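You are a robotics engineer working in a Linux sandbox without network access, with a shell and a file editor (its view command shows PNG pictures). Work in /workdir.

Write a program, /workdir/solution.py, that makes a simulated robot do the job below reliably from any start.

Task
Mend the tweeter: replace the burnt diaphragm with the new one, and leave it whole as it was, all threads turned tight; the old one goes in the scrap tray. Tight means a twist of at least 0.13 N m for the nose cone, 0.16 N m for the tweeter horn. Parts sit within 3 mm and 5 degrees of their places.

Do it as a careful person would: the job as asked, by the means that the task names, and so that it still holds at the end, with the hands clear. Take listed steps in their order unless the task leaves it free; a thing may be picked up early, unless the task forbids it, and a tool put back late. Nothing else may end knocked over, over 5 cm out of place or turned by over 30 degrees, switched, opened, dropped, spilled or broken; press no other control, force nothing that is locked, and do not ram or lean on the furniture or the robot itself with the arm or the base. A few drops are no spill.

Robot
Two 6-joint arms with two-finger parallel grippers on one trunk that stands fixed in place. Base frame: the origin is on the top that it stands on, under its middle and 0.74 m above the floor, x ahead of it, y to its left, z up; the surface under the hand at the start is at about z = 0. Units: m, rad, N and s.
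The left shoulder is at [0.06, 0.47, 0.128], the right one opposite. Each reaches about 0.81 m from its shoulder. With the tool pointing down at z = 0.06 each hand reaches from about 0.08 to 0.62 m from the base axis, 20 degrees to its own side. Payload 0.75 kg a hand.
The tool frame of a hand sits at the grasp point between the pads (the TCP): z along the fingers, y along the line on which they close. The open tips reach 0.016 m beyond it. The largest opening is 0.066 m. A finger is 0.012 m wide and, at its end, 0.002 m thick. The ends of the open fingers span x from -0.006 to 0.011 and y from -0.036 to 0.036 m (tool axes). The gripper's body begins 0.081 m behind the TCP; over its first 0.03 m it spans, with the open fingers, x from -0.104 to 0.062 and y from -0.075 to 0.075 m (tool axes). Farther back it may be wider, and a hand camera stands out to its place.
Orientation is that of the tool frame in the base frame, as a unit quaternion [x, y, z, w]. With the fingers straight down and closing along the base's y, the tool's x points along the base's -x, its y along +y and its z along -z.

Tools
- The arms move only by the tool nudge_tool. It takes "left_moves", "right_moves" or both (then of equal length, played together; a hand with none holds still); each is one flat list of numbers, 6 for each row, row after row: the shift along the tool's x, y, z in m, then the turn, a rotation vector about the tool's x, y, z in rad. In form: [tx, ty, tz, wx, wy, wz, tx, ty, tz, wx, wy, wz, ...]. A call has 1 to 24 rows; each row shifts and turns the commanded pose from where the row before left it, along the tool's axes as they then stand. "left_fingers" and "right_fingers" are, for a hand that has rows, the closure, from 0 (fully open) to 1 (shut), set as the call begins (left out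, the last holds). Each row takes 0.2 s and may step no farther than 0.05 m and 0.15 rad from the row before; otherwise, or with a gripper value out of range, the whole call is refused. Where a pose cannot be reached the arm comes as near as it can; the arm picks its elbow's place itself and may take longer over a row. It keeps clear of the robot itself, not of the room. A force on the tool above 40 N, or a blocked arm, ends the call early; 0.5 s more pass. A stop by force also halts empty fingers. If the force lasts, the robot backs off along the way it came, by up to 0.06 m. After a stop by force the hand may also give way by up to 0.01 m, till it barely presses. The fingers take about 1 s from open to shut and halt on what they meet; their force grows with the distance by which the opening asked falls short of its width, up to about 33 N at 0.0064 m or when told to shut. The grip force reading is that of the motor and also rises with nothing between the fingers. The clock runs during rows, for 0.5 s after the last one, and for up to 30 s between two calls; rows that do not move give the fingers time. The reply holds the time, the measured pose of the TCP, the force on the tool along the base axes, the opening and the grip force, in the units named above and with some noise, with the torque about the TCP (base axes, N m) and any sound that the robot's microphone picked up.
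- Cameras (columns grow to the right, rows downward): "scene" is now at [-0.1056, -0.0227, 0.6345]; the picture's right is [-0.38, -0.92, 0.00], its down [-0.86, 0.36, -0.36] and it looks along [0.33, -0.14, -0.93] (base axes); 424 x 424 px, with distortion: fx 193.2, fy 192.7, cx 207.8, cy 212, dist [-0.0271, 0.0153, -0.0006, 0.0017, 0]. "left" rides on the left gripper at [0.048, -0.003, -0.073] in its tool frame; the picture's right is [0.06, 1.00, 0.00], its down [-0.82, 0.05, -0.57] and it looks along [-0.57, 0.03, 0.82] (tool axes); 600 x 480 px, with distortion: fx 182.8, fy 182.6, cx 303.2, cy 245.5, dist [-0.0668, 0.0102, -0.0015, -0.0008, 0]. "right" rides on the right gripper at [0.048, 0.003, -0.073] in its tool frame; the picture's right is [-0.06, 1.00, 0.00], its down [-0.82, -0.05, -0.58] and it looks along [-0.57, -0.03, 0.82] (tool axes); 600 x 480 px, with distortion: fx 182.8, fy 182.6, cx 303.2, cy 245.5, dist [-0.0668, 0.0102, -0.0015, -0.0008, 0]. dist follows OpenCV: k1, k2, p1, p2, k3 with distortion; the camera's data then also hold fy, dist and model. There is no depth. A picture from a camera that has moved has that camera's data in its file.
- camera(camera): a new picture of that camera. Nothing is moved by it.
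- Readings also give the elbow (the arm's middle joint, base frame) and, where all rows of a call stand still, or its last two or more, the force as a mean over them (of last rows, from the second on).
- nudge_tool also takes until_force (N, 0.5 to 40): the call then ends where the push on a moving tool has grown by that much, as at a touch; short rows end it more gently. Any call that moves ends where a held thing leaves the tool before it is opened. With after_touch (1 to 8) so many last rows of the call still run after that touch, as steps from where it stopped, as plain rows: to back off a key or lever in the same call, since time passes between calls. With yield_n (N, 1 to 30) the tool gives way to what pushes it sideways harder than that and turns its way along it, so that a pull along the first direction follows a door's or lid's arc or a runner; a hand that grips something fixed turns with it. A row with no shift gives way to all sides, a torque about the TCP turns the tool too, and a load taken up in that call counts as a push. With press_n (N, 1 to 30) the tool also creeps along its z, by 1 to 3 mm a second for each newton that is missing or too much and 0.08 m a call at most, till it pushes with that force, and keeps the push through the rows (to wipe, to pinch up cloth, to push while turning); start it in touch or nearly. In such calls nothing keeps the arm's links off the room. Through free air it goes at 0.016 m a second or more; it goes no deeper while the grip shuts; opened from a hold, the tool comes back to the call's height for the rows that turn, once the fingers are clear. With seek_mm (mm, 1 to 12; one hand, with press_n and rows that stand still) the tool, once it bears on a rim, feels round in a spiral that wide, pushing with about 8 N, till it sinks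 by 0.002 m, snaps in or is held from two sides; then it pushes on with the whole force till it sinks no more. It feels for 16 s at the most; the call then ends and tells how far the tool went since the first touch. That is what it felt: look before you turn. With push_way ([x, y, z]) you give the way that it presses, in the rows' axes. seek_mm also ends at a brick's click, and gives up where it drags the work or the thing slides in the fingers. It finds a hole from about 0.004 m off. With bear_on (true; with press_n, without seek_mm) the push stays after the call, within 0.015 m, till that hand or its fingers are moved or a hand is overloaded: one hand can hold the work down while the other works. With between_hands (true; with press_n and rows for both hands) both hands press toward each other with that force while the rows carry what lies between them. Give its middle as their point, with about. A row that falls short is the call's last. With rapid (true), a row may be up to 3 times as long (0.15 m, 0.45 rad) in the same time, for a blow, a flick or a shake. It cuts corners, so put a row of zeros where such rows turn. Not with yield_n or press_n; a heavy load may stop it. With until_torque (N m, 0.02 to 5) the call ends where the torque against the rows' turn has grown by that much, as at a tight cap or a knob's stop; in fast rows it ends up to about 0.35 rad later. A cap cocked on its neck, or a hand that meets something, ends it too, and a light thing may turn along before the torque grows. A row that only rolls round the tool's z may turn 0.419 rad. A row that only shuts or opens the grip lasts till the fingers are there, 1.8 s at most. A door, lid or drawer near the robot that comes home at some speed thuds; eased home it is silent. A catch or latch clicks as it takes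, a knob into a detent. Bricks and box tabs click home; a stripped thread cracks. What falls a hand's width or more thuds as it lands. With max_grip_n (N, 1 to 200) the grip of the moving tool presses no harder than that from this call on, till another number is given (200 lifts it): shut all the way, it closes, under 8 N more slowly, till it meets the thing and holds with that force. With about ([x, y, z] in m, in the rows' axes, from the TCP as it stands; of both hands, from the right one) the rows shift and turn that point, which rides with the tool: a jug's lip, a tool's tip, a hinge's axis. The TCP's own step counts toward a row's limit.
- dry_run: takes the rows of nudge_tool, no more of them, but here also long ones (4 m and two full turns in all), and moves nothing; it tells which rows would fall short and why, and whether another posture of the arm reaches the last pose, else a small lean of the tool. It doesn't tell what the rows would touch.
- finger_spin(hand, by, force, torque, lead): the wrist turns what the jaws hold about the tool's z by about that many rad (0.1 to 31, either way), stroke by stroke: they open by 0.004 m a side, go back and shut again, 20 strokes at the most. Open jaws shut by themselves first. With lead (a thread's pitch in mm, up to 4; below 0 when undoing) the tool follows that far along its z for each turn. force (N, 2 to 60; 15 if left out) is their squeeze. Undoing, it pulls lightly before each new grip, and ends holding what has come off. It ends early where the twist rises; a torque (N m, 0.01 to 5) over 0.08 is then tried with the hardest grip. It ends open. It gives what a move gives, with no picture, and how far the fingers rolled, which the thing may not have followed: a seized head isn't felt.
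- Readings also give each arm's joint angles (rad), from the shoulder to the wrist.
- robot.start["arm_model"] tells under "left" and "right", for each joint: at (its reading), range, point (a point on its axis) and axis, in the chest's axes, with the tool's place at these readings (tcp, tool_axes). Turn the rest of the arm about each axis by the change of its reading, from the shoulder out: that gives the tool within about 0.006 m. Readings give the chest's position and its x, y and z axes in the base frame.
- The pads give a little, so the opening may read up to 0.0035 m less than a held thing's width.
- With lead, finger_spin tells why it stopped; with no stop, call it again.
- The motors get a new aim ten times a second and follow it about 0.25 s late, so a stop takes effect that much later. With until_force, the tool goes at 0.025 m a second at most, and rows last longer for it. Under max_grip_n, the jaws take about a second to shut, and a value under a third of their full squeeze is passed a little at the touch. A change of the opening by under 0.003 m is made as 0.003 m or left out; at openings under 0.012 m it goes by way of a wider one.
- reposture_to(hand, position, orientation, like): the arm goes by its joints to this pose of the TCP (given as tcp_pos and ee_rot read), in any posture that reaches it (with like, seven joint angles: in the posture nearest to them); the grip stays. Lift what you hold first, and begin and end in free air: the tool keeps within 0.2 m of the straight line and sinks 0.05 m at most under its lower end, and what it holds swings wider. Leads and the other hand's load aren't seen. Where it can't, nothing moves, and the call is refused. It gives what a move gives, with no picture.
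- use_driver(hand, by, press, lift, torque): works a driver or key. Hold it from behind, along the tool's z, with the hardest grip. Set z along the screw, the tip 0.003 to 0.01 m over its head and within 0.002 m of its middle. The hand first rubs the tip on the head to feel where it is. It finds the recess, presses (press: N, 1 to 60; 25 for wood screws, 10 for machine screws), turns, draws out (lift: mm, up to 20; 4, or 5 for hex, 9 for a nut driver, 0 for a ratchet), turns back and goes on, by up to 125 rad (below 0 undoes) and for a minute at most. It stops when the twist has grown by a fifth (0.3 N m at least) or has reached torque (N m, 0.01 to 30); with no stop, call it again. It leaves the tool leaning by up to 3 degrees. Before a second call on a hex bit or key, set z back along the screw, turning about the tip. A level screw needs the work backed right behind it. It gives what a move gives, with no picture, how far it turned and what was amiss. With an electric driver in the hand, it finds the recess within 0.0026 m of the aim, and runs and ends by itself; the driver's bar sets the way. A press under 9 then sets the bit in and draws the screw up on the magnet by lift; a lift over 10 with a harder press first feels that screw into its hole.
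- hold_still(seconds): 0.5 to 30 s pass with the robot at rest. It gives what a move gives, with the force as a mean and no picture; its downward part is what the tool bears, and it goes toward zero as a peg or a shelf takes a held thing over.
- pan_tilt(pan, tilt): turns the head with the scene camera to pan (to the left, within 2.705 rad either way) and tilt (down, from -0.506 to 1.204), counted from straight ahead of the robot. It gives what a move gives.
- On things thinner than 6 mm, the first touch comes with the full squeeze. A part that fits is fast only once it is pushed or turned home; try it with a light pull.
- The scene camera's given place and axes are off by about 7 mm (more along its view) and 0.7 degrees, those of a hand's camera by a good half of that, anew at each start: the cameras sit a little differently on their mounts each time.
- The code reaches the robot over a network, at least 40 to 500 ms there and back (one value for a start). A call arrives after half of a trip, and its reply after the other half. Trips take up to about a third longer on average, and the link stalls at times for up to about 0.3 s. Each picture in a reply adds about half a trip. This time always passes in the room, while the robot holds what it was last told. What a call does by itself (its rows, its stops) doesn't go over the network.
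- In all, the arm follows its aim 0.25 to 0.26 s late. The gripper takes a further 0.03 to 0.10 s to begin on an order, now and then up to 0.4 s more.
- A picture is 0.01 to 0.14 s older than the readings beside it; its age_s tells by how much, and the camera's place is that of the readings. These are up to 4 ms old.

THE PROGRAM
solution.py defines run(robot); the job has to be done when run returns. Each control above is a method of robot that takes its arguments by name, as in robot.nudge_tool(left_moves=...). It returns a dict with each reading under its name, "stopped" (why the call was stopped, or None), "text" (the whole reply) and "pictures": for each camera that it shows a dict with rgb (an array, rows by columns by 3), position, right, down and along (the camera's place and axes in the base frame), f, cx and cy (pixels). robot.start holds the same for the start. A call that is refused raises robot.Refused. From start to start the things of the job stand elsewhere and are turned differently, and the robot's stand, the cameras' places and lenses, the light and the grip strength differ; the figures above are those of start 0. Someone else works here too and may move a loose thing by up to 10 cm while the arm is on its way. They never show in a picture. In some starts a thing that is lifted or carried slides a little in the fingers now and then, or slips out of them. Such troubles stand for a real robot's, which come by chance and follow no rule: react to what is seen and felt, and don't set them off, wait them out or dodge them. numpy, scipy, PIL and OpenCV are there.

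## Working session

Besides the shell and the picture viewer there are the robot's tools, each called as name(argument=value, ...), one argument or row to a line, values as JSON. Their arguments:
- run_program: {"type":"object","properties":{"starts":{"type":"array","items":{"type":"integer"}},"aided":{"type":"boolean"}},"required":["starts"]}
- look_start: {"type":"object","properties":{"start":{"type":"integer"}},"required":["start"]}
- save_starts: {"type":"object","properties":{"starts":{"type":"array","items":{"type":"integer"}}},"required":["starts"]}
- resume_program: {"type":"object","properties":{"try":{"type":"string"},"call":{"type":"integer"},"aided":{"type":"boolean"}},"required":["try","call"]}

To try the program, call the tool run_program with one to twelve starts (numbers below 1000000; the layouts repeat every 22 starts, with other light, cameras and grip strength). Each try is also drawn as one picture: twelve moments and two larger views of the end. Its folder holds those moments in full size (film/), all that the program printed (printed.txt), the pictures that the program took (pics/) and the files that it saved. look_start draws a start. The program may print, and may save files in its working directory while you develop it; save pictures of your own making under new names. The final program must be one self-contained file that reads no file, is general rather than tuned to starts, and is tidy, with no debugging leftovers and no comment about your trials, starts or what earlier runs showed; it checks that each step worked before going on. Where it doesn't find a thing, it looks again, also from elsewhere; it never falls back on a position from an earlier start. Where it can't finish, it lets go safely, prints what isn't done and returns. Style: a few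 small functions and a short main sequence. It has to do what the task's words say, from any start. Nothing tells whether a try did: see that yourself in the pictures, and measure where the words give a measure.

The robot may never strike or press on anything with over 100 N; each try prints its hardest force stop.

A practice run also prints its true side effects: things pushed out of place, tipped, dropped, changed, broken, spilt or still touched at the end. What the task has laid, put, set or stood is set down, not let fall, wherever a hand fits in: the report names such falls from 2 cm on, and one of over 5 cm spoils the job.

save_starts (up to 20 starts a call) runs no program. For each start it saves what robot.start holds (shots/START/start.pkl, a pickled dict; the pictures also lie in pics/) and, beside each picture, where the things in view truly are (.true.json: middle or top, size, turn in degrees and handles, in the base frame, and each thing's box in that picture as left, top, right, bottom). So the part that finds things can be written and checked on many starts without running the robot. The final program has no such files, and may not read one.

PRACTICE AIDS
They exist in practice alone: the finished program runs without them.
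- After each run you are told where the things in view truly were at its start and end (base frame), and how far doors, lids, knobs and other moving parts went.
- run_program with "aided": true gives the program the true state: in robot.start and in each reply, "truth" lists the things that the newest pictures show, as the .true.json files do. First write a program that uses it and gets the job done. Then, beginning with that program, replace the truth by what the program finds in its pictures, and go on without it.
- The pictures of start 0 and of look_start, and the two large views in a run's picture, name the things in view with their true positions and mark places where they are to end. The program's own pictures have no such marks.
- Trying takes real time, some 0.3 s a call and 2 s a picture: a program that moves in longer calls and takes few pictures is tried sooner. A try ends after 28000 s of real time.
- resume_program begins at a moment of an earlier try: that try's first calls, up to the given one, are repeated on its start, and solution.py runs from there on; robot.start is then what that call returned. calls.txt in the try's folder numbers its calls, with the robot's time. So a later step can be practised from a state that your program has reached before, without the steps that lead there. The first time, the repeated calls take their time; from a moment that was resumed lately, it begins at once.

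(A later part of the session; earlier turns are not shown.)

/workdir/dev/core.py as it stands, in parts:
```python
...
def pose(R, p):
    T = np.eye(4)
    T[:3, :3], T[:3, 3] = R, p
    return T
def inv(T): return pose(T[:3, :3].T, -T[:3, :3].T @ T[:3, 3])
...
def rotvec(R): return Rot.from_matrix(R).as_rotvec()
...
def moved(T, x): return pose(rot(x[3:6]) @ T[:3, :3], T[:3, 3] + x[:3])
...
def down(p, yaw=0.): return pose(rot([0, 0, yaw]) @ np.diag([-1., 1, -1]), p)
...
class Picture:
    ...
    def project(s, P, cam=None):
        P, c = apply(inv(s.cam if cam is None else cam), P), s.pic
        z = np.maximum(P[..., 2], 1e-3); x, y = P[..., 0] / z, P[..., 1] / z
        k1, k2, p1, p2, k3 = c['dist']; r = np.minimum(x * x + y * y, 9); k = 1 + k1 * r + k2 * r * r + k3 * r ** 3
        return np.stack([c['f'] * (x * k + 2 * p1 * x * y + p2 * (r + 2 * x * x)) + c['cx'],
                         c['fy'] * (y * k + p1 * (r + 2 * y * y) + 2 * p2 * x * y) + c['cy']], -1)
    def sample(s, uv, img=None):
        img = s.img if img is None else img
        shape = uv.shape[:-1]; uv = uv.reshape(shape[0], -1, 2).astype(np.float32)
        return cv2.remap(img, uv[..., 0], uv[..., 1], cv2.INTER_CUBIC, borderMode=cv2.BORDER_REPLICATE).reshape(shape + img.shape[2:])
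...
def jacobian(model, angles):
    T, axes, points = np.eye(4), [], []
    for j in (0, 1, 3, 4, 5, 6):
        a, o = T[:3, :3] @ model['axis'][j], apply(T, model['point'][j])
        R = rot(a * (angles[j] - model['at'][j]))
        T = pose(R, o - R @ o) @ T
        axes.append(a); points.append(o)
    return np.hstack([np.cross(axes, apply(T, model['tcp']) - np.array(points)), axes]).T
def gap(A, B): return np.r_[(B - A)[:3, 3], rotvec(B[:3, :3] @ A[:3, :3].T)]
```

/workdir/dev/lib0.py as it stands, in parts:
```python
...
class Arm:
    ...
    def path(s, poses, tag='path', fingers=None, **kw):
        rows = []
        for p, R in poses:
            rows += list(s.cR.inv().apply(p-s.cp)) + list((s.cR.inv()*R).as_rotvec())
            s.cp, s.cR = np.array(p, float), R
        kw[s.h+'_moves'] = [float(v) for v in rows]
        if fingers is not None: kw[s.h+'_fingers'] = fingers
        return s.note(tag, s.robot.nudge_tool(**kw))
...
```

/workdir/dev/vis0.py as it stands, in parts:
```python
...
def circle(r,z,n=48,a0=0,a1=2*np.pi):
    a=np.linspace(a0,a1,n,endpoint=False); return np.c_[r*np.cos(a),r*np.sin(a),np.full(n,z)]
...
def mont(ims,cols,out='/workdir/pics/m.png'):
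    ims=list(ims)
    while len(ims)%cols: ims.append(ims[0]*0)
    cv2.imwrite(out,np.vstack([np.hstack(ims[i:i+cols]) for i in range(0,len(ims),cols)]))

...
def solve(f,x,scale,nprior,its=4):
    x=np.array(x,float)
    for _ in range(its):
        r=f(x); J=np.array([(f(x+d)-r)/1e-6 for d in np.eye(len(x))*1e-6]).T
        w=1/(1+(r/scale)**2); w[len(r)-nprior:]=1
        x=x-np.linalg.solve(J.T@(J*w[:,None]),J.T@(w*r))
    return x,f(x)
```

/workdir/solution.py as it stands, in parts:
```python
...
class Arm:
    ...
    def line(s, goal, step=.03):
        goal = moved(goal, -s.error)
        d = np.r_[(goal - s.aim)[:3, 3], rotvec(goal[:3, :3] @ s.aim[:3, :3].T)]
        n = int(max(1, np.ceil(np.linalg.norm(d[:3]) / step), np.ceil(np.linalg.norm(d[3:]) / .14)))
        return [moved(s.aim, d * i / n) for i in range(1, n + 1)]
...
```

View /workdir/pics/m.png

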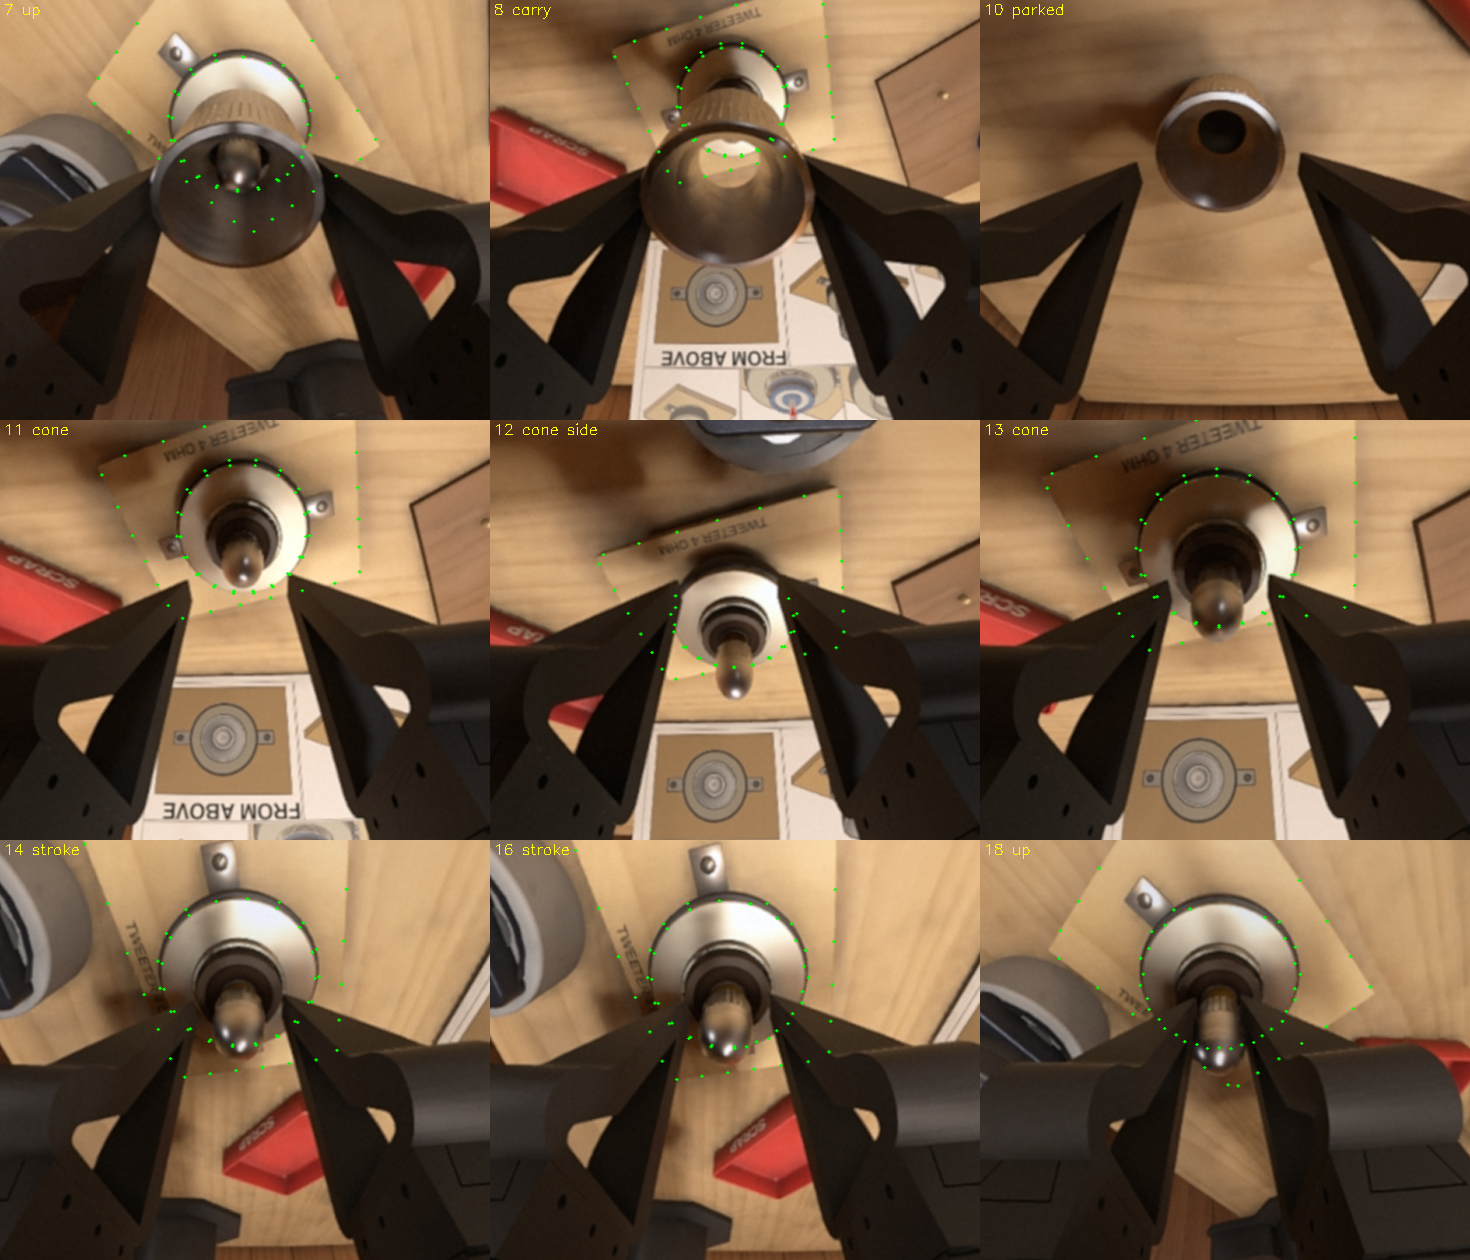

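```bash
cd /workdir; cat > dev/zoom.py <<'E'
import sys, pickle, glob, numpy as np, cv2
sys.path.insert(0,'/workdir/dev')
from vis0 import mont
run=sorted(glob.glob(f'/workdir/runs/{sys.argv[1]}*'))[-1]
D=pickle.load(open(run+'/data.pkl','rb')); cols=int(sys.argv[2]); sc=float(sys.argv[3]); x0,y0,x1,y1=map(int,sys.argv[4].split(','))
ims=[]
for k in map(int,sys.argv[5:]):
    im=D[k]['pic']['rgb'][y0:y1,x0:x1,::-1]
    im=(255*(im/255.)**.65).astype(np.uint8)
    im=cv2.resize(im,None,fx=sc,fy=sc,interpolation=cv2.INTER_CUBIC); cv2.putText(im,f"{k} {D[k]['tag']}",(3,14),0,.5,(0,255,255),1); ims.append(im)
mont(ims,cols)
E
python3 dev/zoom.py 009 2 5 235,130,375,310 12 14; cp pics/m.png pics/m2.png; ls start0/pics runs/009_start15 runs/009_start15/film
```

```text
runs/009_start15:
calls.txt
data.pkl
film
film.png
log.txt
pics
printed.txt
solution.py

runs/009_start15/film:
00_0s.png
01_13s.png
02_33s.png
03_48s.png
04_60s.png
05_73s.png
06_89s.png
07_103s.png
08_118s.png
09_132s.png
10_160s.png
11_170s.png

start0/pics:
000_left.json
000_left.png
000_right.json
000_right.png
000_scene.json
000_scene.png
```

View /workdir/pics/m2.png

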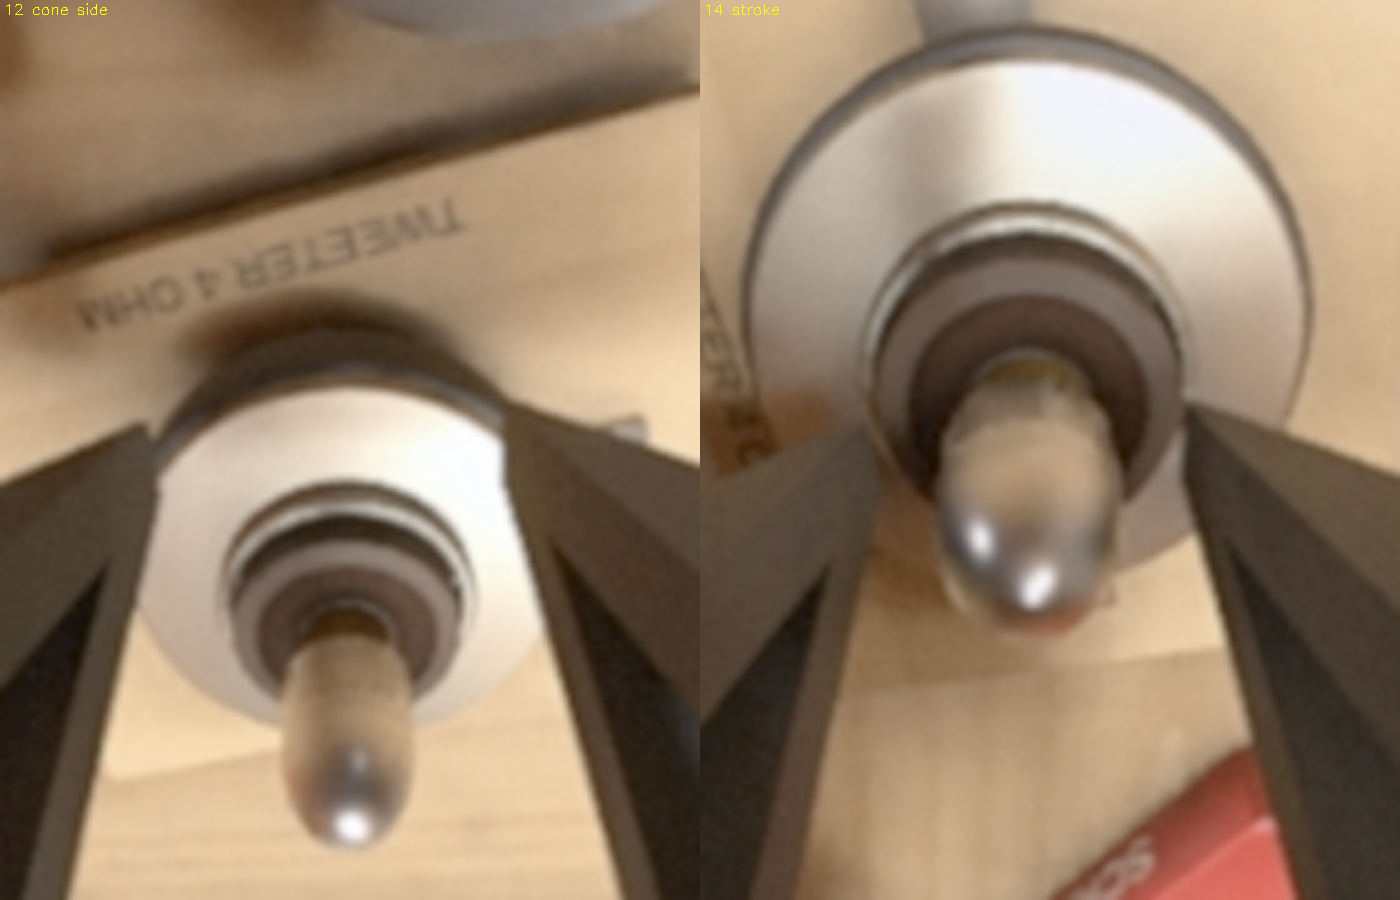

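```bash
cd /workdir; df -h . /tmp | cat; du -sh runs/*; ls runs/009_start15/pics | head -8; free -g; python3 - <<'E'
import pickle, numpy as np, cv2, glob
D=pickle.load(open('runs/009_start15/data.pkl','rb'))
f=sorted(glob.glob('runs/009_start15/pics/*right.png'))
print(f[:3], len(f), len(D))
for g in f[:3]: print(np.abs(cv2.imread(g)[...,::-1].astype(int)-D[0]['pic']['rgb']).max())
print({k:v for k,v in D[5]['reply'].items() if k not in('truth',)})
s=pickle.load(open('shots/15/start.pkl','rb')); print(s.keys()); print(s['arm_model']['right'])
E
```

```text
Filesystem      Size  Used Avail Use% Mounted on
/dev/vda        252G  1.7G   80G   3% /
/dev/vda        252G  1.7G   80G   3% /
1.0M	runs/002_start1
6.4M	runs/004_start0
33M	runs/005_start0
33M	runs/005_start1
35M	runs/005_start5
19M	runs/006_start1
15M	runs/007_start15
4.2M	runs/008_start0
4.1M	runs/008_start15
4.1M	runs/008_start5
27M	runs/009_start15
000_left.json
000_left.png
000_right.json
000_right.png
000_scene.json
000_scene.png
005_right.json
005_right.png
               total        used        free      shared  buff/cache   available
Mem:               3           0           3           0           0           3
Swap:              0           0           0
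['runs/009_start15/pics/000_right.png', 'runs/009_start15/pics/005_right.png', 'runs/009_start15/pics/007_right.png'] 20 19
224
0
243
{'stopped': None, 'text': "t: 47.6\nleft_tcp_pos: [0.2495, 0.3289, 0.2364]\nleft_ee_rot: [0.002, 1.0, -0.003, 0.0]\nleft_contact_force: [0.2, -0.8, -0.5]\nleft_wrist_torque: [-0.02, 0.01, 0.05]\nleft_gripper_width: 0.0661\nleft_gripper_force: 0.1\nleft_joint angles: [0.637, -0.407, 0.0, 1.948, 0.003, 1.6, 0.632]\nleft_elbow: [0.008, 0.508, 0.427]\nright_tcp_pos: [0.138, -0.0239, 0.0866]\nright_ee_rot: [0.661, 0.75, -0.006, -0.004]\nright_contact_force: [0.1, 2.3, 0.5]\nright_wrist_torque: [-0.06, -0.05, 0.08]\nright_gripper_width: 0.0661\nright_gripper_force: 0.0\nright_joint angles: [1.391, 0.393, 0.0, 1.504, 0.016, 1.25, 2.831]\nright_elbow: [0.09, -0.3029, 0.3818]\nright joints allow a turn about the tool's z of: [0.175, -5.76]\nchest position: [0.0, 0.0, 0.1282]\nchest axes: [[1.0, 0.0, 0.0], [0.0, 1.0, 0.0], [0.0, 0.0, 1.0]]\nhead pan, tilt: [-0.07, 1.154]", 't': 47.6, 'left_tcp_pos': [0.2495, 0.3289, 0.2364], 'left_ee_rot': [0.002, 1.0, -0.003, 0.0], 'left_contact_force': [0.2, -0.8, -0.5], 'left_wrist_torque': [-0.02, 0.01, 0.05], 'left_gripper_width': 0.0661, 'left_gripper_force': 0.1, 'left_joint angles': [0.637, -0.407, 0.0, 1.948, 0.003, 1.6, 0.632], 'left_elbow': [0.008, 0.508, 0.427], 'right_tcp_pos': [0.138, -0.0239, 0.0866], 'right_ee_rot': [0.661, 0.75, -0.006, -0.004], 'right_contact_force': [0.1, 2.3, 0.5], 'right_wrist_torque': [-0.06, -0.05, 0.08], 'right_gripper_width': 0.0661, 'right_gripper_force': 0.0, 'right_joint angles': [1.391, 0.393, 0.0, 1.504, 0.016, 1.25, 2.831], 'right_elbow': [0.09, -0.3029, 0.3818], "right joints allow a turn about the tool's z of": [0.175, -5.76], 'chest position': [0.0, 0.0, 0.1282], 'chest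 axes': [[1.0, 0.0, 0.0], [0.0, 1.0, 0.0], [0.0, 0.0, 1.0]], 'head pan, tilt': [-0.07, 1.154]}
dict_keys(['stopped', 'text', 't', 'left_tcp_pos', 'left_ee_rot', 'left_contact_force', 'left_wrist_torque', 'left_gripper_width', 'left_gripper_force', 'left_joint angles', 'left_elbow', 'right_tcp_pos', 'right_ee_rot', 'right_contact_force', 'right_wrist_torque', 'right_gripper_width', 'right_gripper_force', 'right_joint angles', 'right_elbow', 'chest position', 'chest axes', 'head pan, tilt', 'pictures', 'arm_model'])
{'at': [0.8786, 0.16616, 0.0, 1.16413, 0.0007, 1.83102, 0.87197], 'range': [[-3.05433, 3.05433], [-1.81514, 1.22173], [0.0, 0.0], [0.03491, 3.10669], [-3.05433, 3.05433], [-1.8326, 2.19911], [-3.05433, 3.05433]], 'point': [[0.06, -0.47, -0.048], [0.06, -0.47, 0.0], [0.06, -0.47, 0.0], [0.1292, -0.3866, 0.286], [0.2531, -0.237, 0.3337], [0.3151, -0.1623, 0.3575], [0.3137, -0.1638, 0.2527]], 'axis': [[0.0, 0.0, 1.0], [-0.7698, 0.6382, 0.0], [0.0, 0.0, 0.0], [-0.7698, 0.6382, 0.0], [0.6199, 0.7477, 0.2381], [-0.77, 0.6381, 0.0008], [-0.0133, -0.0149, -0.9998]], 'slides': [False, False, False, False, False, False, False], 'tcp': [0.3126, -0.1652, 0.1578], 'tool_axes': [[-0.9999, -0.0058, 0.0126], [-0.006, 0.9999, -0.0148], [-0.0125, -0.0149, -0.9998]]}
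```

```bash
cd /workdir; cat > dev/harness.py <<'E'

# ---------------------------------------------------------------- dev harness
import pickle, traceback, time
LOG = open('log.txt', 'w'); MARKS = []; TAPE = None
def fmt(v):
    if isinstance(v, np.ndarray): return '[' + ' '.join(f'{x:.4g}' if v.dtype.kind == 'f' else str(x) for x in v.ravel()) + ']'
    return f'{v:.4g}' if isinstance(v, float) else str(v)
def log(*a): print(f'{len(TAPE.calls):3d}', *map(fmt, a), file=LOG, flush=True)
def mm(v): return np.round(np.asarray(v) * 1000, 1)
def deg(v): return np.round(np.degrees(v), 1)
def mark(pic, tag, *uv): MARKS.append((pic.pic.get('call'), pic.pic.get('name'), tag, [np.array(u).reshape(-1, 2) for u in uv]))
def truth(name=None):
    T = {t['name']: t for t in TAPE.truth}
    return T if name is None else next((t for k, t in T.items() if name in k), None)
def tstr(*names):
    out = []
    for n in names:
        t, m = truth(n), truth('magnet')
        if t and m: out.append(f"{n} {fmt(mm(np.array(t['centre']) - np.array(m['centre']) * [1, 1, 0] * (n != 'magnet')))} y{t['yaw']} t{t['tilt']}")
    return ' | '.join(out)
def pack(r):
    r = dict(r); r['pictures'] = {k: dict(p, rgb=cv2.imencode('.png', p['rgb'], [cv2.IMWRITE_PNG_COMPRESSION, 1])[1]) for k, p in (r.get('pictures') or {}).items()}
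    return r
def unpack(r, n):
    r = dict(r); r['pictures'] = {k: dict(p, rgb=cv2.imdecode(p['rgb'], 1), call=n, name=k) for k, p in (r.get('pictures') or {}).items()}
    return r
class Refused(Exception): pass
class Tape:
    def __init__(s, robot, path=None, n=0):
        s.robot, s.calls, s.old = robot, [], []
        s.Refused = robot.Refused if robot else Refused
        if path: s.first, old = pickle.load(open(path, 'rb')); s.old = old[:n]
        else: s.first = pack(robot.start)
        s.start = unpack(s.first, 0); s.truth = s.start.get('truth', []); s.t0 = time.time()
    def __getattr__(s, name):
        def call(**kw):
            i = len(s.calls)
            if i < len(s.old):
                was, kw0, r = s.old[i]
                assert was == name, f'tape call {i + 1}: {was} against {name}'
            else:
                if s.robot is None: raise EOFError('end of tape')
                try: r = pack(getattr(s.robot, name)(**kw))
                except s.Refused as e: r = {'refused': str(e)}
            s.calls.append((name, kw, r))
            if 'refused' in r: log('REFUSED', r['refused']); raise s.Refused(r['refused'])
            if r.get('truth'): s.truth = list({t['name']: t for t in s.truth + r['truth']}.values())
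            return unpack(r, i + 1)
        return call
_run = run
def run(robot):
    global TAPE
    TAPE = Tape(robot, *REPLAY)
    try: _run(TAPE)
    except Exception: traceback.print_exc(file=LOG); print(traceback.format_exc()[-500:])
    finally:
        log('real seconds', round(time.time() - TAPE.t0)); LOG.flush()
        if robot: pickle.dump((TAPE.first, TAPE.calls), open('tape.pkl', 'wb'))
        pickle.dump(MARKS, open('marks.pkl', 'wb'))
E
cat > dev/build.py <<'E'
# build.py file... [@run n]  -> solution.py (dev build with harness)
import sys, glob
a = sys.argv[1:]; rep = ()
if len(a) > 2 and a[-2].startswith('@'):
    rep = (sorted(glob.glob(f'/workdir/runs/{a[-2][1:]}*'))[-1] + '/tape.pkl', int(a[-1])); a = a[:-2]
open('/workdir/solution.py', 'w').write(''.join(open('/workdir/dev/' + f).read() for f in a + ['harness.py']) + f'REPLAY = {rep!r}\n')
E
cat > dev/e5.py <<'E'
def run(robot):
    h = 'right'
    S = dict(r=robot.start)
    def read(): r = S['r']; return pose(Rot.from_quat(r[h + '_ee_rot']).as_matrix(), r[h + '_tcp_pos'])
    S['aim'] = read()
    def play(poses):
        rows = []
        for T in poses:
            d = inv(S['aim']) @ T; rows += [*d[:3, 3], *rotvec(d[:3, :3])]; S['aim'] = T
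        S['r'] = robot.nudge_tool(right_moves=[float(v) for v in rows])
    def go(goal):
        d = gap(S['aim'], goal); n = int(max(1, np.ceil(np.linalg.norm(d[:3]) / .03), np.ceil(np.linalg.norm(d[3:]) / .14)))
        play([moved(S['aim'], d * i / n) for i in range(1, n + 1)])
    def J(): return jacobian(robot.start['arm_model'][h], S['r'][h + '_joint angles'])
    def exact():
        return Picture(robot.camera(camera=h)['pictures'][h]).stated @ inv(X0)
    robot.nudge_tool(left_moves=[0, .04, 0, 0, 0, 0] * 8)
    X0 = inv(read()) @ Picture(robot.start['pictures'][h]).stated
    go(down([.18, -.04, .2]))
    # one joint at a time: staircase up and down
    for j, step in enumerate([.003, .006, .004, .003, .003]):
        Jj, T0, A0 = J(), read(), S['aim']
        for k in [1, 2, 3, 4, 5, 6, 5, 4, 3, 2, 1, 0, -1, -2, -1, 0, 1, 2, 3]:
            play([moved(A0, Jj[:, j] * step * k)])
            log('j', j, 'cmd', mm(step * k), 'dq', mm(np.linalg.solve(Jj, gap(T0, read()))), 'dp', mm(gap(T0, read())[:3]), 'q', S['r'][h + '_joint angles'], 'F', S['r'][h + '_contact_force'])
        play([S['aim']] * 10)
        log('rest', mm(np.linalg.solve(Jj, gap(T0, read()))), mm(gap(T0, read())[:3]))
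E
python3 dev/build.py core.py e5.py
```

```text
(no output)
```

run_program(
  starts=[1],
)

```text
start 1: the program ran to its end; ended at 106 s after 102 calls; force stops 0; side effects: none; picture: runs/010_start1/film.png
truly, at the start (base frame, m): tweeter magnet middle [0.163, -0.052, 0.037], turned -88.0 degrees; new diaphragm middle [0.089, 0.118, 0.016], turned 59.0 degrees; brass bush middle [0.163, -0.052, 0.06], turned -88.0 degrees; nose cone middle [0.163, -0.052, 0.082], turned -88.0 degrees; tweeter horn middle [0.163, -0.052, 0.067], turned -88.0 degrees; burnt diaphragm middle [0.163, -0.052, 0.047], turned -88.0 degrees; scrap top [0.18, -0.279, 0.004], turned -121.0 degrees; tweeter leaflet middle [0.393, -0.022, 0.133], turned -83.0 degrees; peg board middle [0.171, 0.165, 0.008], turned -94.0 degrees; scrap tray middle [0.18, -0.279, 0.014], turned -121.0 degrees; blue t-shirt middle [0.367, 0.428, 0.044], its own corners (two of the hem, then the upper outer ends) [[0.359, 0.522, 0.003], [0.386, 0.418, 0.002], [0.239, 0.509, 0.012], [0.427, 0.497, 0.001]], the middle of its top edge [0.336, 0.318, 0.005], 12% lying open
truly, at the end (base frame, m): tweeter magnet middle [0.163, -0.052, 0.037], turned -88.0 degrees; new diaphragm middle [0.089, 0.118, 0.016], turned 59.0 degrees; brass bush middle [0.163, -0.052, 0.06], turned -88.0 degrees; nose cone middle [0.163, -0.052, 0.082], turned -88.0 degrees; tweeter horn middle [0.163, -0.052, 0.067], turned -88.0 degrees; burnt diaphragm middle [0.163, -0.052, 0.047], turned -88.0 degrees; scrap top [0.18, -0.279, 0.004], turned -121.0 degrees; blue t-shirt middle [0.367, 0.428, 0.044], its own corners (two of the hem, then the upper outer ends) [[0.359, 0.522, 0.003], [0.386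, 0.418, 0.002], [0.239, 0.509, 0.012], [0.427, 0.497, 0.001]], the middle of its top edge [0.336, 0.318, 0.005], 12% lying open; tweeter leaflet middle [0.393, -0.022, 0.133], turned -83.0 degrees; peg board middle [0.171, 0.165, 0.008], turned -94.0 degrees; scrap tray middle [0.18, -0.279, 0.014], turned -121.0 degrees
```

```bash
cd /workdir; sed -e 's/ q \[.*F/ F/' runs/010_start1/log.txt | cut -c1-125
```

```text
  3 j 0 cmd 3 dq [0.7 4.3 -5.7 -1.9 0.9 2.7] dp [0.4 1.2 -0.2] F [-1.8, -7.3, -2.5]
  4 j 0 cmd 6 dq [2.8 4.5 -6.7 -1.3 -0.2 2.8] dp [-0.5 1.9 0] F [-0.1, -4.0, -0.5]
  5 j 0 cmd 9 dq [6.1 4.2 -5.6 -0.8 -2.9 4.1] dp [-1.9 2.6 -0.2] F [-2.4, -6.8, -1.6]
  6 j 0 cmd 12 dq [9.2 5 -6.8 -0.7 -2.5 5.2] dp [-3.2 3.2 -0.2] F [0.3, -3.1, 0.4]
  7 j 0 cmd 15 dq [13.1 5.9 -5.4 -1.2 -2.8 5.1] dp [-4.8 3.5 -1] F [-1.2, -6.5, -2.0]
  8 j 0 cmd 18 dq [16 6.5 -6.9 -1.2 -1.8 4] dp [-6 4 -0.8] F [-1.6, -5.6, -2.4]
  9 j 0 cmd 15 dq [16.1 6.8 -7.5 -1.2 -1.6 4.1] dp [-6 4.1 -0.8] F [-1.0, -5.0, -2.0]
 10 j 0 cmd 12 dq [16.1 6.8 -7.5 -1.2 -1.6 4.1] dp [-6 4.1 -0.8] F [-1.8, -3.2, -0.6]
 11 j 0 cmd 9 dq [15.7 7 -7.8 -0.7 -3.5 1.7] dp [-5.8 4.5 -0.8] F [0.0, -1.0, 0.5]
 12 j 0 cmd 6 dq [15 7.3 -8.3 -0.7 -3.3 3] dp [-5.5 4.5 -0.8] F [-2.5, -3.7, -1.8]
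 13 j 0 cmd 3 dq [11.9 6.8 -8.2 -1.3 -1 3.9] dp [-4.2 3.6 -0.6] F [-1.9, -7.2, -2.9]
 14 j 0 cmd 0 dq [10.8 7.3 -9.3 -0.7 -2.3 2.8] dp [-3.7 4 -0.5] F [-2.1, -4.2, -0.8]
 15 j 0 cmd -3 dq [6.1 7.2 -8.4 -1.3 -1.2 2.1] dp [-1.7 3 -0.7] F [-1.9, -6.6, -1.9]
 16 j 0 cmd -6 dq [2.5 9.3 -10.2 -1.3 -1.6 2.5] dp [0 3.1 -1.1] F [-0.8, -0.6, -0.5]
 17 j 0 cmd -3 dq [2.1 9.5 -10.1 -0.8 -3.7 2.1] dp [0.2 3.5 -1.2] F [0.3, 0.7, 0.7]
 18 j 0 cmd 0 dq [2.1 9.5 -10.1 -0.8 -3.7 2.1] dp [0.2 3.5 -1.2] F [0.2, 0.9, 1.0]
 19 j 0 cmd 3 dq [2.8 8.4 -8.1 -1.9 -0.8 2.8] dp [-0.2 2.5 -1.3] F [0.2, -2.7, -0.7]
 20 j 0 cmd 6 dq [2.9 9.1 -9.9 -1.3 -1.6 4.9] dp [-0.2 3.1 -1.1] F [0.2, -1.1, 0.7]
 21 j 0 cmd 9 dq [6.1 9.9 -10.1 -0.8 -4.1 4.1] dp [-1.5 4.1 -1.4] F [0.8, 0.0, 0.6]
 22 rest [6.5 9.7 -9.5 -0.8 -4.5 4.6] [-1.7 4.1 -1.5]
 23 j 1 cmd 6 dq [0.5 0.5 1.9 -1.4 -4.8 0.6] dp [0.2 0.6 -0.8] F [-0.5, 0.3, 1.2]
 24 j 1 cmd 12 dq [0.6 4 2.4 -1 -2.6 -1.3] dp [0 0.3 -2.5] F [-0.2, -3.6, -0.1]
 25 j 1 cmd 18 dq [0.5 10.2 4.1 0.7 -1.7 0.6] dp [-0.3 0.3 -5.8] F [-0.9, -4.3, -0.6]
 26 j 1 cmd 24 dq [1.7 17.5 4.4 -1.4 -1.5 1.8] dp [-0.3 0.7 -9.1] F [-1.8, -5.8, -1.3]
 27 j 1 cmd 30 dq [1.6 18.6 2.9 -0.8 -3.1 1.8] dp [-0.2 1.4 -9.2] F [-1.1, -0.2, 0.6]
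 28 j 1 cmd 36 dq [1.9 27.4 2.2 -1.5 -1 2.1] dp [-0.1 1.7 -12.9] F [-0.8, -2.9, 0.4]
 29 j 1 cmd 30 dq [2 27 3.2 -1.5 -1.6 2.3] dp [-0.2 1.6 -13] F [-0.3, -1.7, -1.1]
 30 j 1 cmd 24 dq [2.1 27 2.6 -0.6 3.4 0.3] dp [-0.6 0.8 -12.8] F [0.1, -2.7, -0.4]
 31 j 1 cmd 18 dq [3 27.3 1.8 -2.6 3.4 1.2] dp [-0.6 1 -12.7] F [-0.2, 1.3, -0.4]
 32 j 1 cmd 12 dq [2.4 26.4 2.1 -1.2 6.4 0.6] dp [-0.8 0.3 -12.4] F [0.9, -1.4, -2.8]
 33 j 1 cmd 6 dq [2.9 23.8 2.6 -1.5 2.2 1.1] dp [-0.8 0.9 -11.4] F [1.2, 2.8, -0.5]
 34 j 1 cmd 0 dq [2.6 20.5 0.2 -1 6 0.7] dp [-0.9 0.4 -9.2] F [1.8, 3.9, -1.6]
 35 j 1 cmd -6 dq [1.8 14.3 -0.9 0.6 7.5 -0.1] dp [-1 -0.1 -6.1] F [-0.1, 1.5, -3.4]
 36 j 1 cmd -12 dq [3.1 4.8 0.2 -1.6 0.8 -0.9] dp [-1 0.4 -2.2] F [1.7, 4.3, -1.3]
 37 j 1 cmd -6 dq [2.6 5.8 -1.3 -1 -0.6 0.6] dp [-0.7 1 -2.2] F [0.3, 6.6, 1.9]
 38 j 1 cmd 0 dq [2.7 5.3 -1 -1 -0.5 0.7] dp [-0.8 0.9 -2.1] F [1.2, 4.5, 0.7]
 39 j 1 cmd 6 dq [2.7 3.8 1.7 -1 -1.6 0.7] dp [-0.9 0.5 -2.2] F [-0.3, -3.9, -1.9]
 40 j 1 cmd 12 dq [2.3 7.1 0.4 0.4 -1.2 0.4] dp [-0.9 0.9 -3.3] F [0.4, -4.1, -0.5]
 41 j 1 cmd 18 dq [3 11.4 1.4 -1.2 -0.7 -0.9] dp [-0.9 0.9 -5.5] F [-1.5, -4.5, 0.2]
 42 rest [3 12.6 0.3 -1.2 -0.7 -0.9] [-0.8 1.2 -5.7]
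 43 j 2 cmd 4 dq [0.2 2.7 1 0.4 2.6 0.2] dp [-0.3 -0.5 -1.5] F [-1.5, -4.2, -0.9]
 44 j 2 cmd 8 dq [0.1 2.4 6.1 0.4 -2.2 0.2] dp [-0.3 -0.6 -2.9] F [0.4, 2.5, 1.6]
 45 j 2 cmd 12 dq [0.3 2.3 7 0.8 3.3 2.4] dp [-0.8 -1.8 -3.1] F [-0.6, -2.8, -0.2]
 46 j 2 cmd 16 dq [0.3 3.6 9.8 0.2 1.2 2.4] dp [-0.7 -1.9 -4.5] F [1.4, 2.4, 2.7]
 47 j 2 cmd 20 dq [0.9 4.2 11 -0.3 1.3 3] dp [-0.9 -2.1 -5.1] F [1.4, 1.7, 0.8]
 48 j 2 cmd 24 dq [0.4 2.9 20.9 0 -1.1 0.6] dp [-1.2 -3.7 -7.5] F [-0.4, 3.1, 2.1]
 49 j 2 cmd 20 dq [0.8 3.6 20.7 -0.5 0.5 1] dp [-1.3 -3.9 -7.7] F [-1.1, -2.8, -0.7]
 50 j 2 cmd 16 dq [0.7 3.2 21.5 0.1 -1.9 0.9] dp [-1.3 -3.6 -7.8] F [-0.2, 0.1, 0.2]
 51 j 2 cmd 12 dq [0.9 3 16.5 0.1 3.3 1.1] dp [-1.4 -3.6 -6.2] F [-1.7, -7.4, -2.6]
 52 j 2 cmd 8 dq [0.7 1.9 14.2 0.6 4.8 2.8] dp [-1.4 -3.5 -5] F [-1.4, -6.8, -2.6]
 53 j 2 cmd 4 dq [1.3 3.9 7.7 -1.7 2.5 3.4] dp [-0.7 -1.7 -4] F [-1.1, -2.3, 0.0]
 54 j 2 cmd 0 dq [0 4.5 5.2 0.7 3 0.1] dp [-0.5 -1.3 -3.5] F [-1.3, -6.2, -2.1]
 55 j 2 cmd -4 dq [0.9 2.8 2.9 -0.1 2.5 0.9] dp [-0.6 -0.8 -2.1] F [-0.9, -6.1, -2.1]
 56 j 2 cmd -8 dq [-0.2 4.4 -3.3 1.4 1.3 -0.2] dp [0 0.7 -1] F [0.0, -2.9, -0.8]
 57 j 2 cmd -4 dq [1.5 4 -4.9 -1 4.8 3.5] dp [-0.4 0.4 -0.3] F [-1.9, -6.7, -2.2]
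 58 j 2 cmd 0 dq [1.5 5.5 -7.2 -1 5.6 3.5] dp [-0.3 0.8 -0.3] F [-0.3, -1.7, 1.3]
 59 j 2 cmd 4 dq [0.5 4.5 -0.8 1.4 -1.3 0.5] dp [-0.3 0.8 -1.8] F [1.0, 3.1, 2.6]
 60 j 2 cmd 8 dq [0.6 3.8 2.8 1.8 2.2 0.6] dp [-0.8 -0.6 -2.5] F [0.1, 0.8, 2.0]
 61 j 2 cmd 12 dq [1.8 4.4 6.5 -0.6 -0.7 1.9] dp [-0.9 -0.7 -3.9] F [1.1, 2.2, 2.6]
 62 rest [1.7 3.7 9.2 -0.6 -2.7 1.8] [-0.9 -0.9 -4.4]
 63 j 3 cmd 3 dq [-0.3 -0.3 -0.2 -0 0.5 -0.3] dp [0.1 -0.1 0.2] F [0.8, 1.7, 1.7]
 64 j 3 cmd 6 dq [-0.8 1.9 -3.3 7.7 3.4 -0.9] dp [-1.1 0.4 0.1] F [1.4, 3.3, 2.4]
 65 j 3 cmd 9 dq [-0.6 1.8 -2.8 7.7 3 -0.7] dp [-1.2 0.4 0] F [0.7, 2.8, 2.8]
 66 j 3 cmd 12 dq [-0.5 1.4 -1.8 7.7 2.5 -0.5] dp [-1.3 0.3 -0.1] F [1.2, 1.9, 1.0]
 67 j 3 cmd 15 dq [-0.6 0.3 0.4 15.9 1.5 -0.8] dp [-2.9 0.4 -0.3] F [0.4, 1.4, 0.7]
 68 j 3 cmd 18 dq [-0.3 0.6 0 15.4 3.5 -0.5] dp [-3 0.1 -0.3] F [0.0, -2.3, -0.7]
 69 j 3 cmd 15 dq [-0.1 0.5 0.2 15.4 3.5 -0.3] dp [-3.1 0.1 -0.3] F [-0.4, -2.1, 0.2]
 70 j 3 cmd 12 dq [-0.1 0.5 0.5 15.4 3.2 -0.3] dp [-3.1 0.1 -0.4] F [-0.1, -1.0, 0.0]
 71 j 3 cmd 9 dq [-0.9 1.3 -0.2 11 4 -1.1] dp [-1.9 -0.2 -0.5] F [0.9, 0.5, 1.4]
 72 j 3 cmd 6 dq [-0.9 1.6 -0.7 10.5 6.1 -1] dp [-1.9 -0.5 -0.5] F [-0.5, -2.5, -0.5]
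 73 j 3 cmd 3 dq [-0.9 1.6 -0.4 10.5 5.7 -1] dp [-1.9 -0.5 -0.6] F [0.2, -1.1, 0.9]
 74 j 3 cmd 0 dq [-0.3 2.1 -1 1.8 7.7 -0.4] dp [-0.5 -1.1 -0.6] F [-0.1, -2.7, -0.6]
 75 j 3 cmd -3 dq [-0.6 2.2 -0.9 1.8 7.4 -0.6] dp [-0.4 -1.1 -0.7] F [-0.4, -0.1, -0.4]
 76 j 3 cmd -6 dq [-0.6 2.2 -0.9 1.8 7.4 -0.6] dp [-0.4 -1.1 -0.7] F [-0.2, -1.2, -0.2]
 77 j 3 cmd -3 dq [-0.6 2.2 -0.9 1.8 7.4 -0.6] dp [-0.4 -1.1 -0.7] F [0.6, -1.2, -0.9]
 78 j 3 cmd 0 dq [-0.6 2.2 -0.9 1.8 7.4 -0.6] dp [-0.4 -1.1 -0.7] F [-0.6, -0.5, -0.4]
 79 j 3 cmd 3 dq [-0.6 2.3 -0.6 1.8 7.1 -0.6] dp [-0.4 -1.1 -0.8] F [0.9, -1.1, -0.3]
 80 j 3 cmd 6 dq [-0.6 2.3 -0.6 1.8 7.1 -0.6] dp [-0.4 -1.1 -0.8] F [0.9, -0.6, -1.0]
 81 j 3 cmd 9 dq [0.2 2.7 -0.1 9.1 1.9 0.1] dp [-1.9 0.3 -1.2] F [0.8, 3.1, 1.4]
 82 rest [-0.5 2.3 0.9 10 5.7 -0.6] [-2 -0.7 -1.3]
 83 j 4 cmd 3 dq [0.2 -0.1 0.1 0 -0 0.2] dp [-0.1 0 0] F [0.0, -0.3, -1.0]
 84 j 4 cmd 6 dq [0.9 1.1 -1.9 -1 4.7 0.9] dp [-0.3 -0.4 0.1] F [0.4, 0.4, 0.0]
 85 j 4 cmd 9 dq [0.3 0.6 -1.4 0.4 7.1 0.3] dp [-0.5 -1 0.2] F [-0.6, -0.7, 0.0]
 86 j 4 cmd 12 dq [0.3 -0.9 1 -0.1 8.2 0.3] dp [-0.6 -1.8 0.2] F [-0.3, -0.3, 0.1]
 87 j 4 cmd 15 dq [1.3 0.9 -1.3 -1.6 14.4 1.3] dp [-0.9 -2.4 0.1] F [-0.8, 1.1, -0.1]
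 88 j 4 cmd 18 dq [1.5 0.5 -0.6 -1.6 14.2 1.4] dp [-1 -2.5 0.1] F [0.4, 1.6, 0.8]
 89 j 4 cmd 15 dq [1.7 0.7 -1 -2.1 16.2 1.7] dp [-1.1 -2.8 0.1] F [-0.4, -1.9, -0.9]
 90 j 4 cmd 12 dq [1.3 0.9 -1.1 -1.1 12.2 1.3] dp [-0.9 -2 0] F [0.2, 1.2, 1.6]
 91 j 4 cmd 9 dq [1.3 0.9 -1.1 -1.1 12.2 1.3] dp [-0.9 -2 0] F [-0.5, -3.0, -1.1]
 92 j 4 cmd 6 dq [1.2 -0.9 1.6 -1.5 5.1 1.2] dp [-0.6 -1.3 0] F [-1.1, 1.4, 0.8]
 93 j 4 cmd 3 dq [1.2 0.2 -0.3 -0.5 2 1.2] dp [-0.5 -0.2 0] F [-0.4, 1.4, 1.9]
 94 j 4 cmd 0 dq [0.6 0.9 -1.2 0.9 4.7 0.6] dp [-0.6 -0.5 0] F [-1.2, -3.6, -1.7]
 95 j 4 cmd -3 dq [1.3 1 -1.4 -0.5 2.4 1.3] dp [-0.5 0 0] F [-1.0, -2.4, -1.0]
 96 j 4 cmd -6 dq [1.1 1.1 -1.5 -0.5 2.4 1.1] dp [-0.4 0 0] F [-1.5, -6.1, -1.8]
 97 j 4 cmd -3 dq [1.2 1.8 -2.9 -0.5 3.1 1.2] dp [-0.4 0.2 0.1] F [-1.2, -6.2, -2.3]
 98 j 4 cmd 0 dq [1.2 1.8 -2.7 0.1 0.9 1.2] dp [-0.4 0.6 0] F [0.0, -1.6, 0.3]
 99 j 4 cmd 3 dq [0.8 0.9 1.6 0 -2.5 0.8] dp [-0.3 0.3 -0.9] F [0.5, 4.4, 1.5]
100 j 4 cmd 6 dq [0.5 1.8 0.4 0.9 2.2 0.5] dp [-0.5 -0.3 -0.9] F [-0.3, -0.2, 0.1]
101 j 4 cmd 9 dq [1.1 1.1 0.4 -1.1 10.6 1.1] dp [-0.8 -2 -0.5] F [-1.0, -3.1, -0.3]
102 rest [1.3 1 0.2 -1.1 10.9 1.3] [-0.9 -2 -0.4]
102 real seconds 121
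```

```bash
cd /workdir
cat > dev/t6.py <<'E'
import sys, pickle, json
sys.path.insert(0,'/workdir/dev')
from core import *
from vis0 import mont
ims=[]
for n in map(int,sys.argv[1:]):
    s=pickle.load(open(f'/workdir/shots/{n}/start.pkl','rb')); pic=Picture(s['pictures']['scene'])
    X,Y=np.meshgrid(np.arange(.55,-.2,-.002),np.arange(.45,-.7,-.002),indexing='ij')
    im=pic.sample(pic.project(np.stack([X,Y,0*X],-1)),pic.rgb)[...,::-1].copy()
    for x in (0,.26): cv2.line(im,(0,int((.55-x)/.002)),(600,int((.55-x)/.002)),(0,255,0),1)
    for r in (.2,.585): cv2.circle(im,(int((.45+.47)/.002),int((.55-.06)/.002)),int(r/.002),(255,0,0),1)
    cv2.putText(im,str(n),(3,14),0,.6,(0,255,255),2); ims.append(im)
mont(ims,3)
E
python3 dev/t6.py 0 1 2 3 4 5 7 9 15
```

```text
(no output)
```

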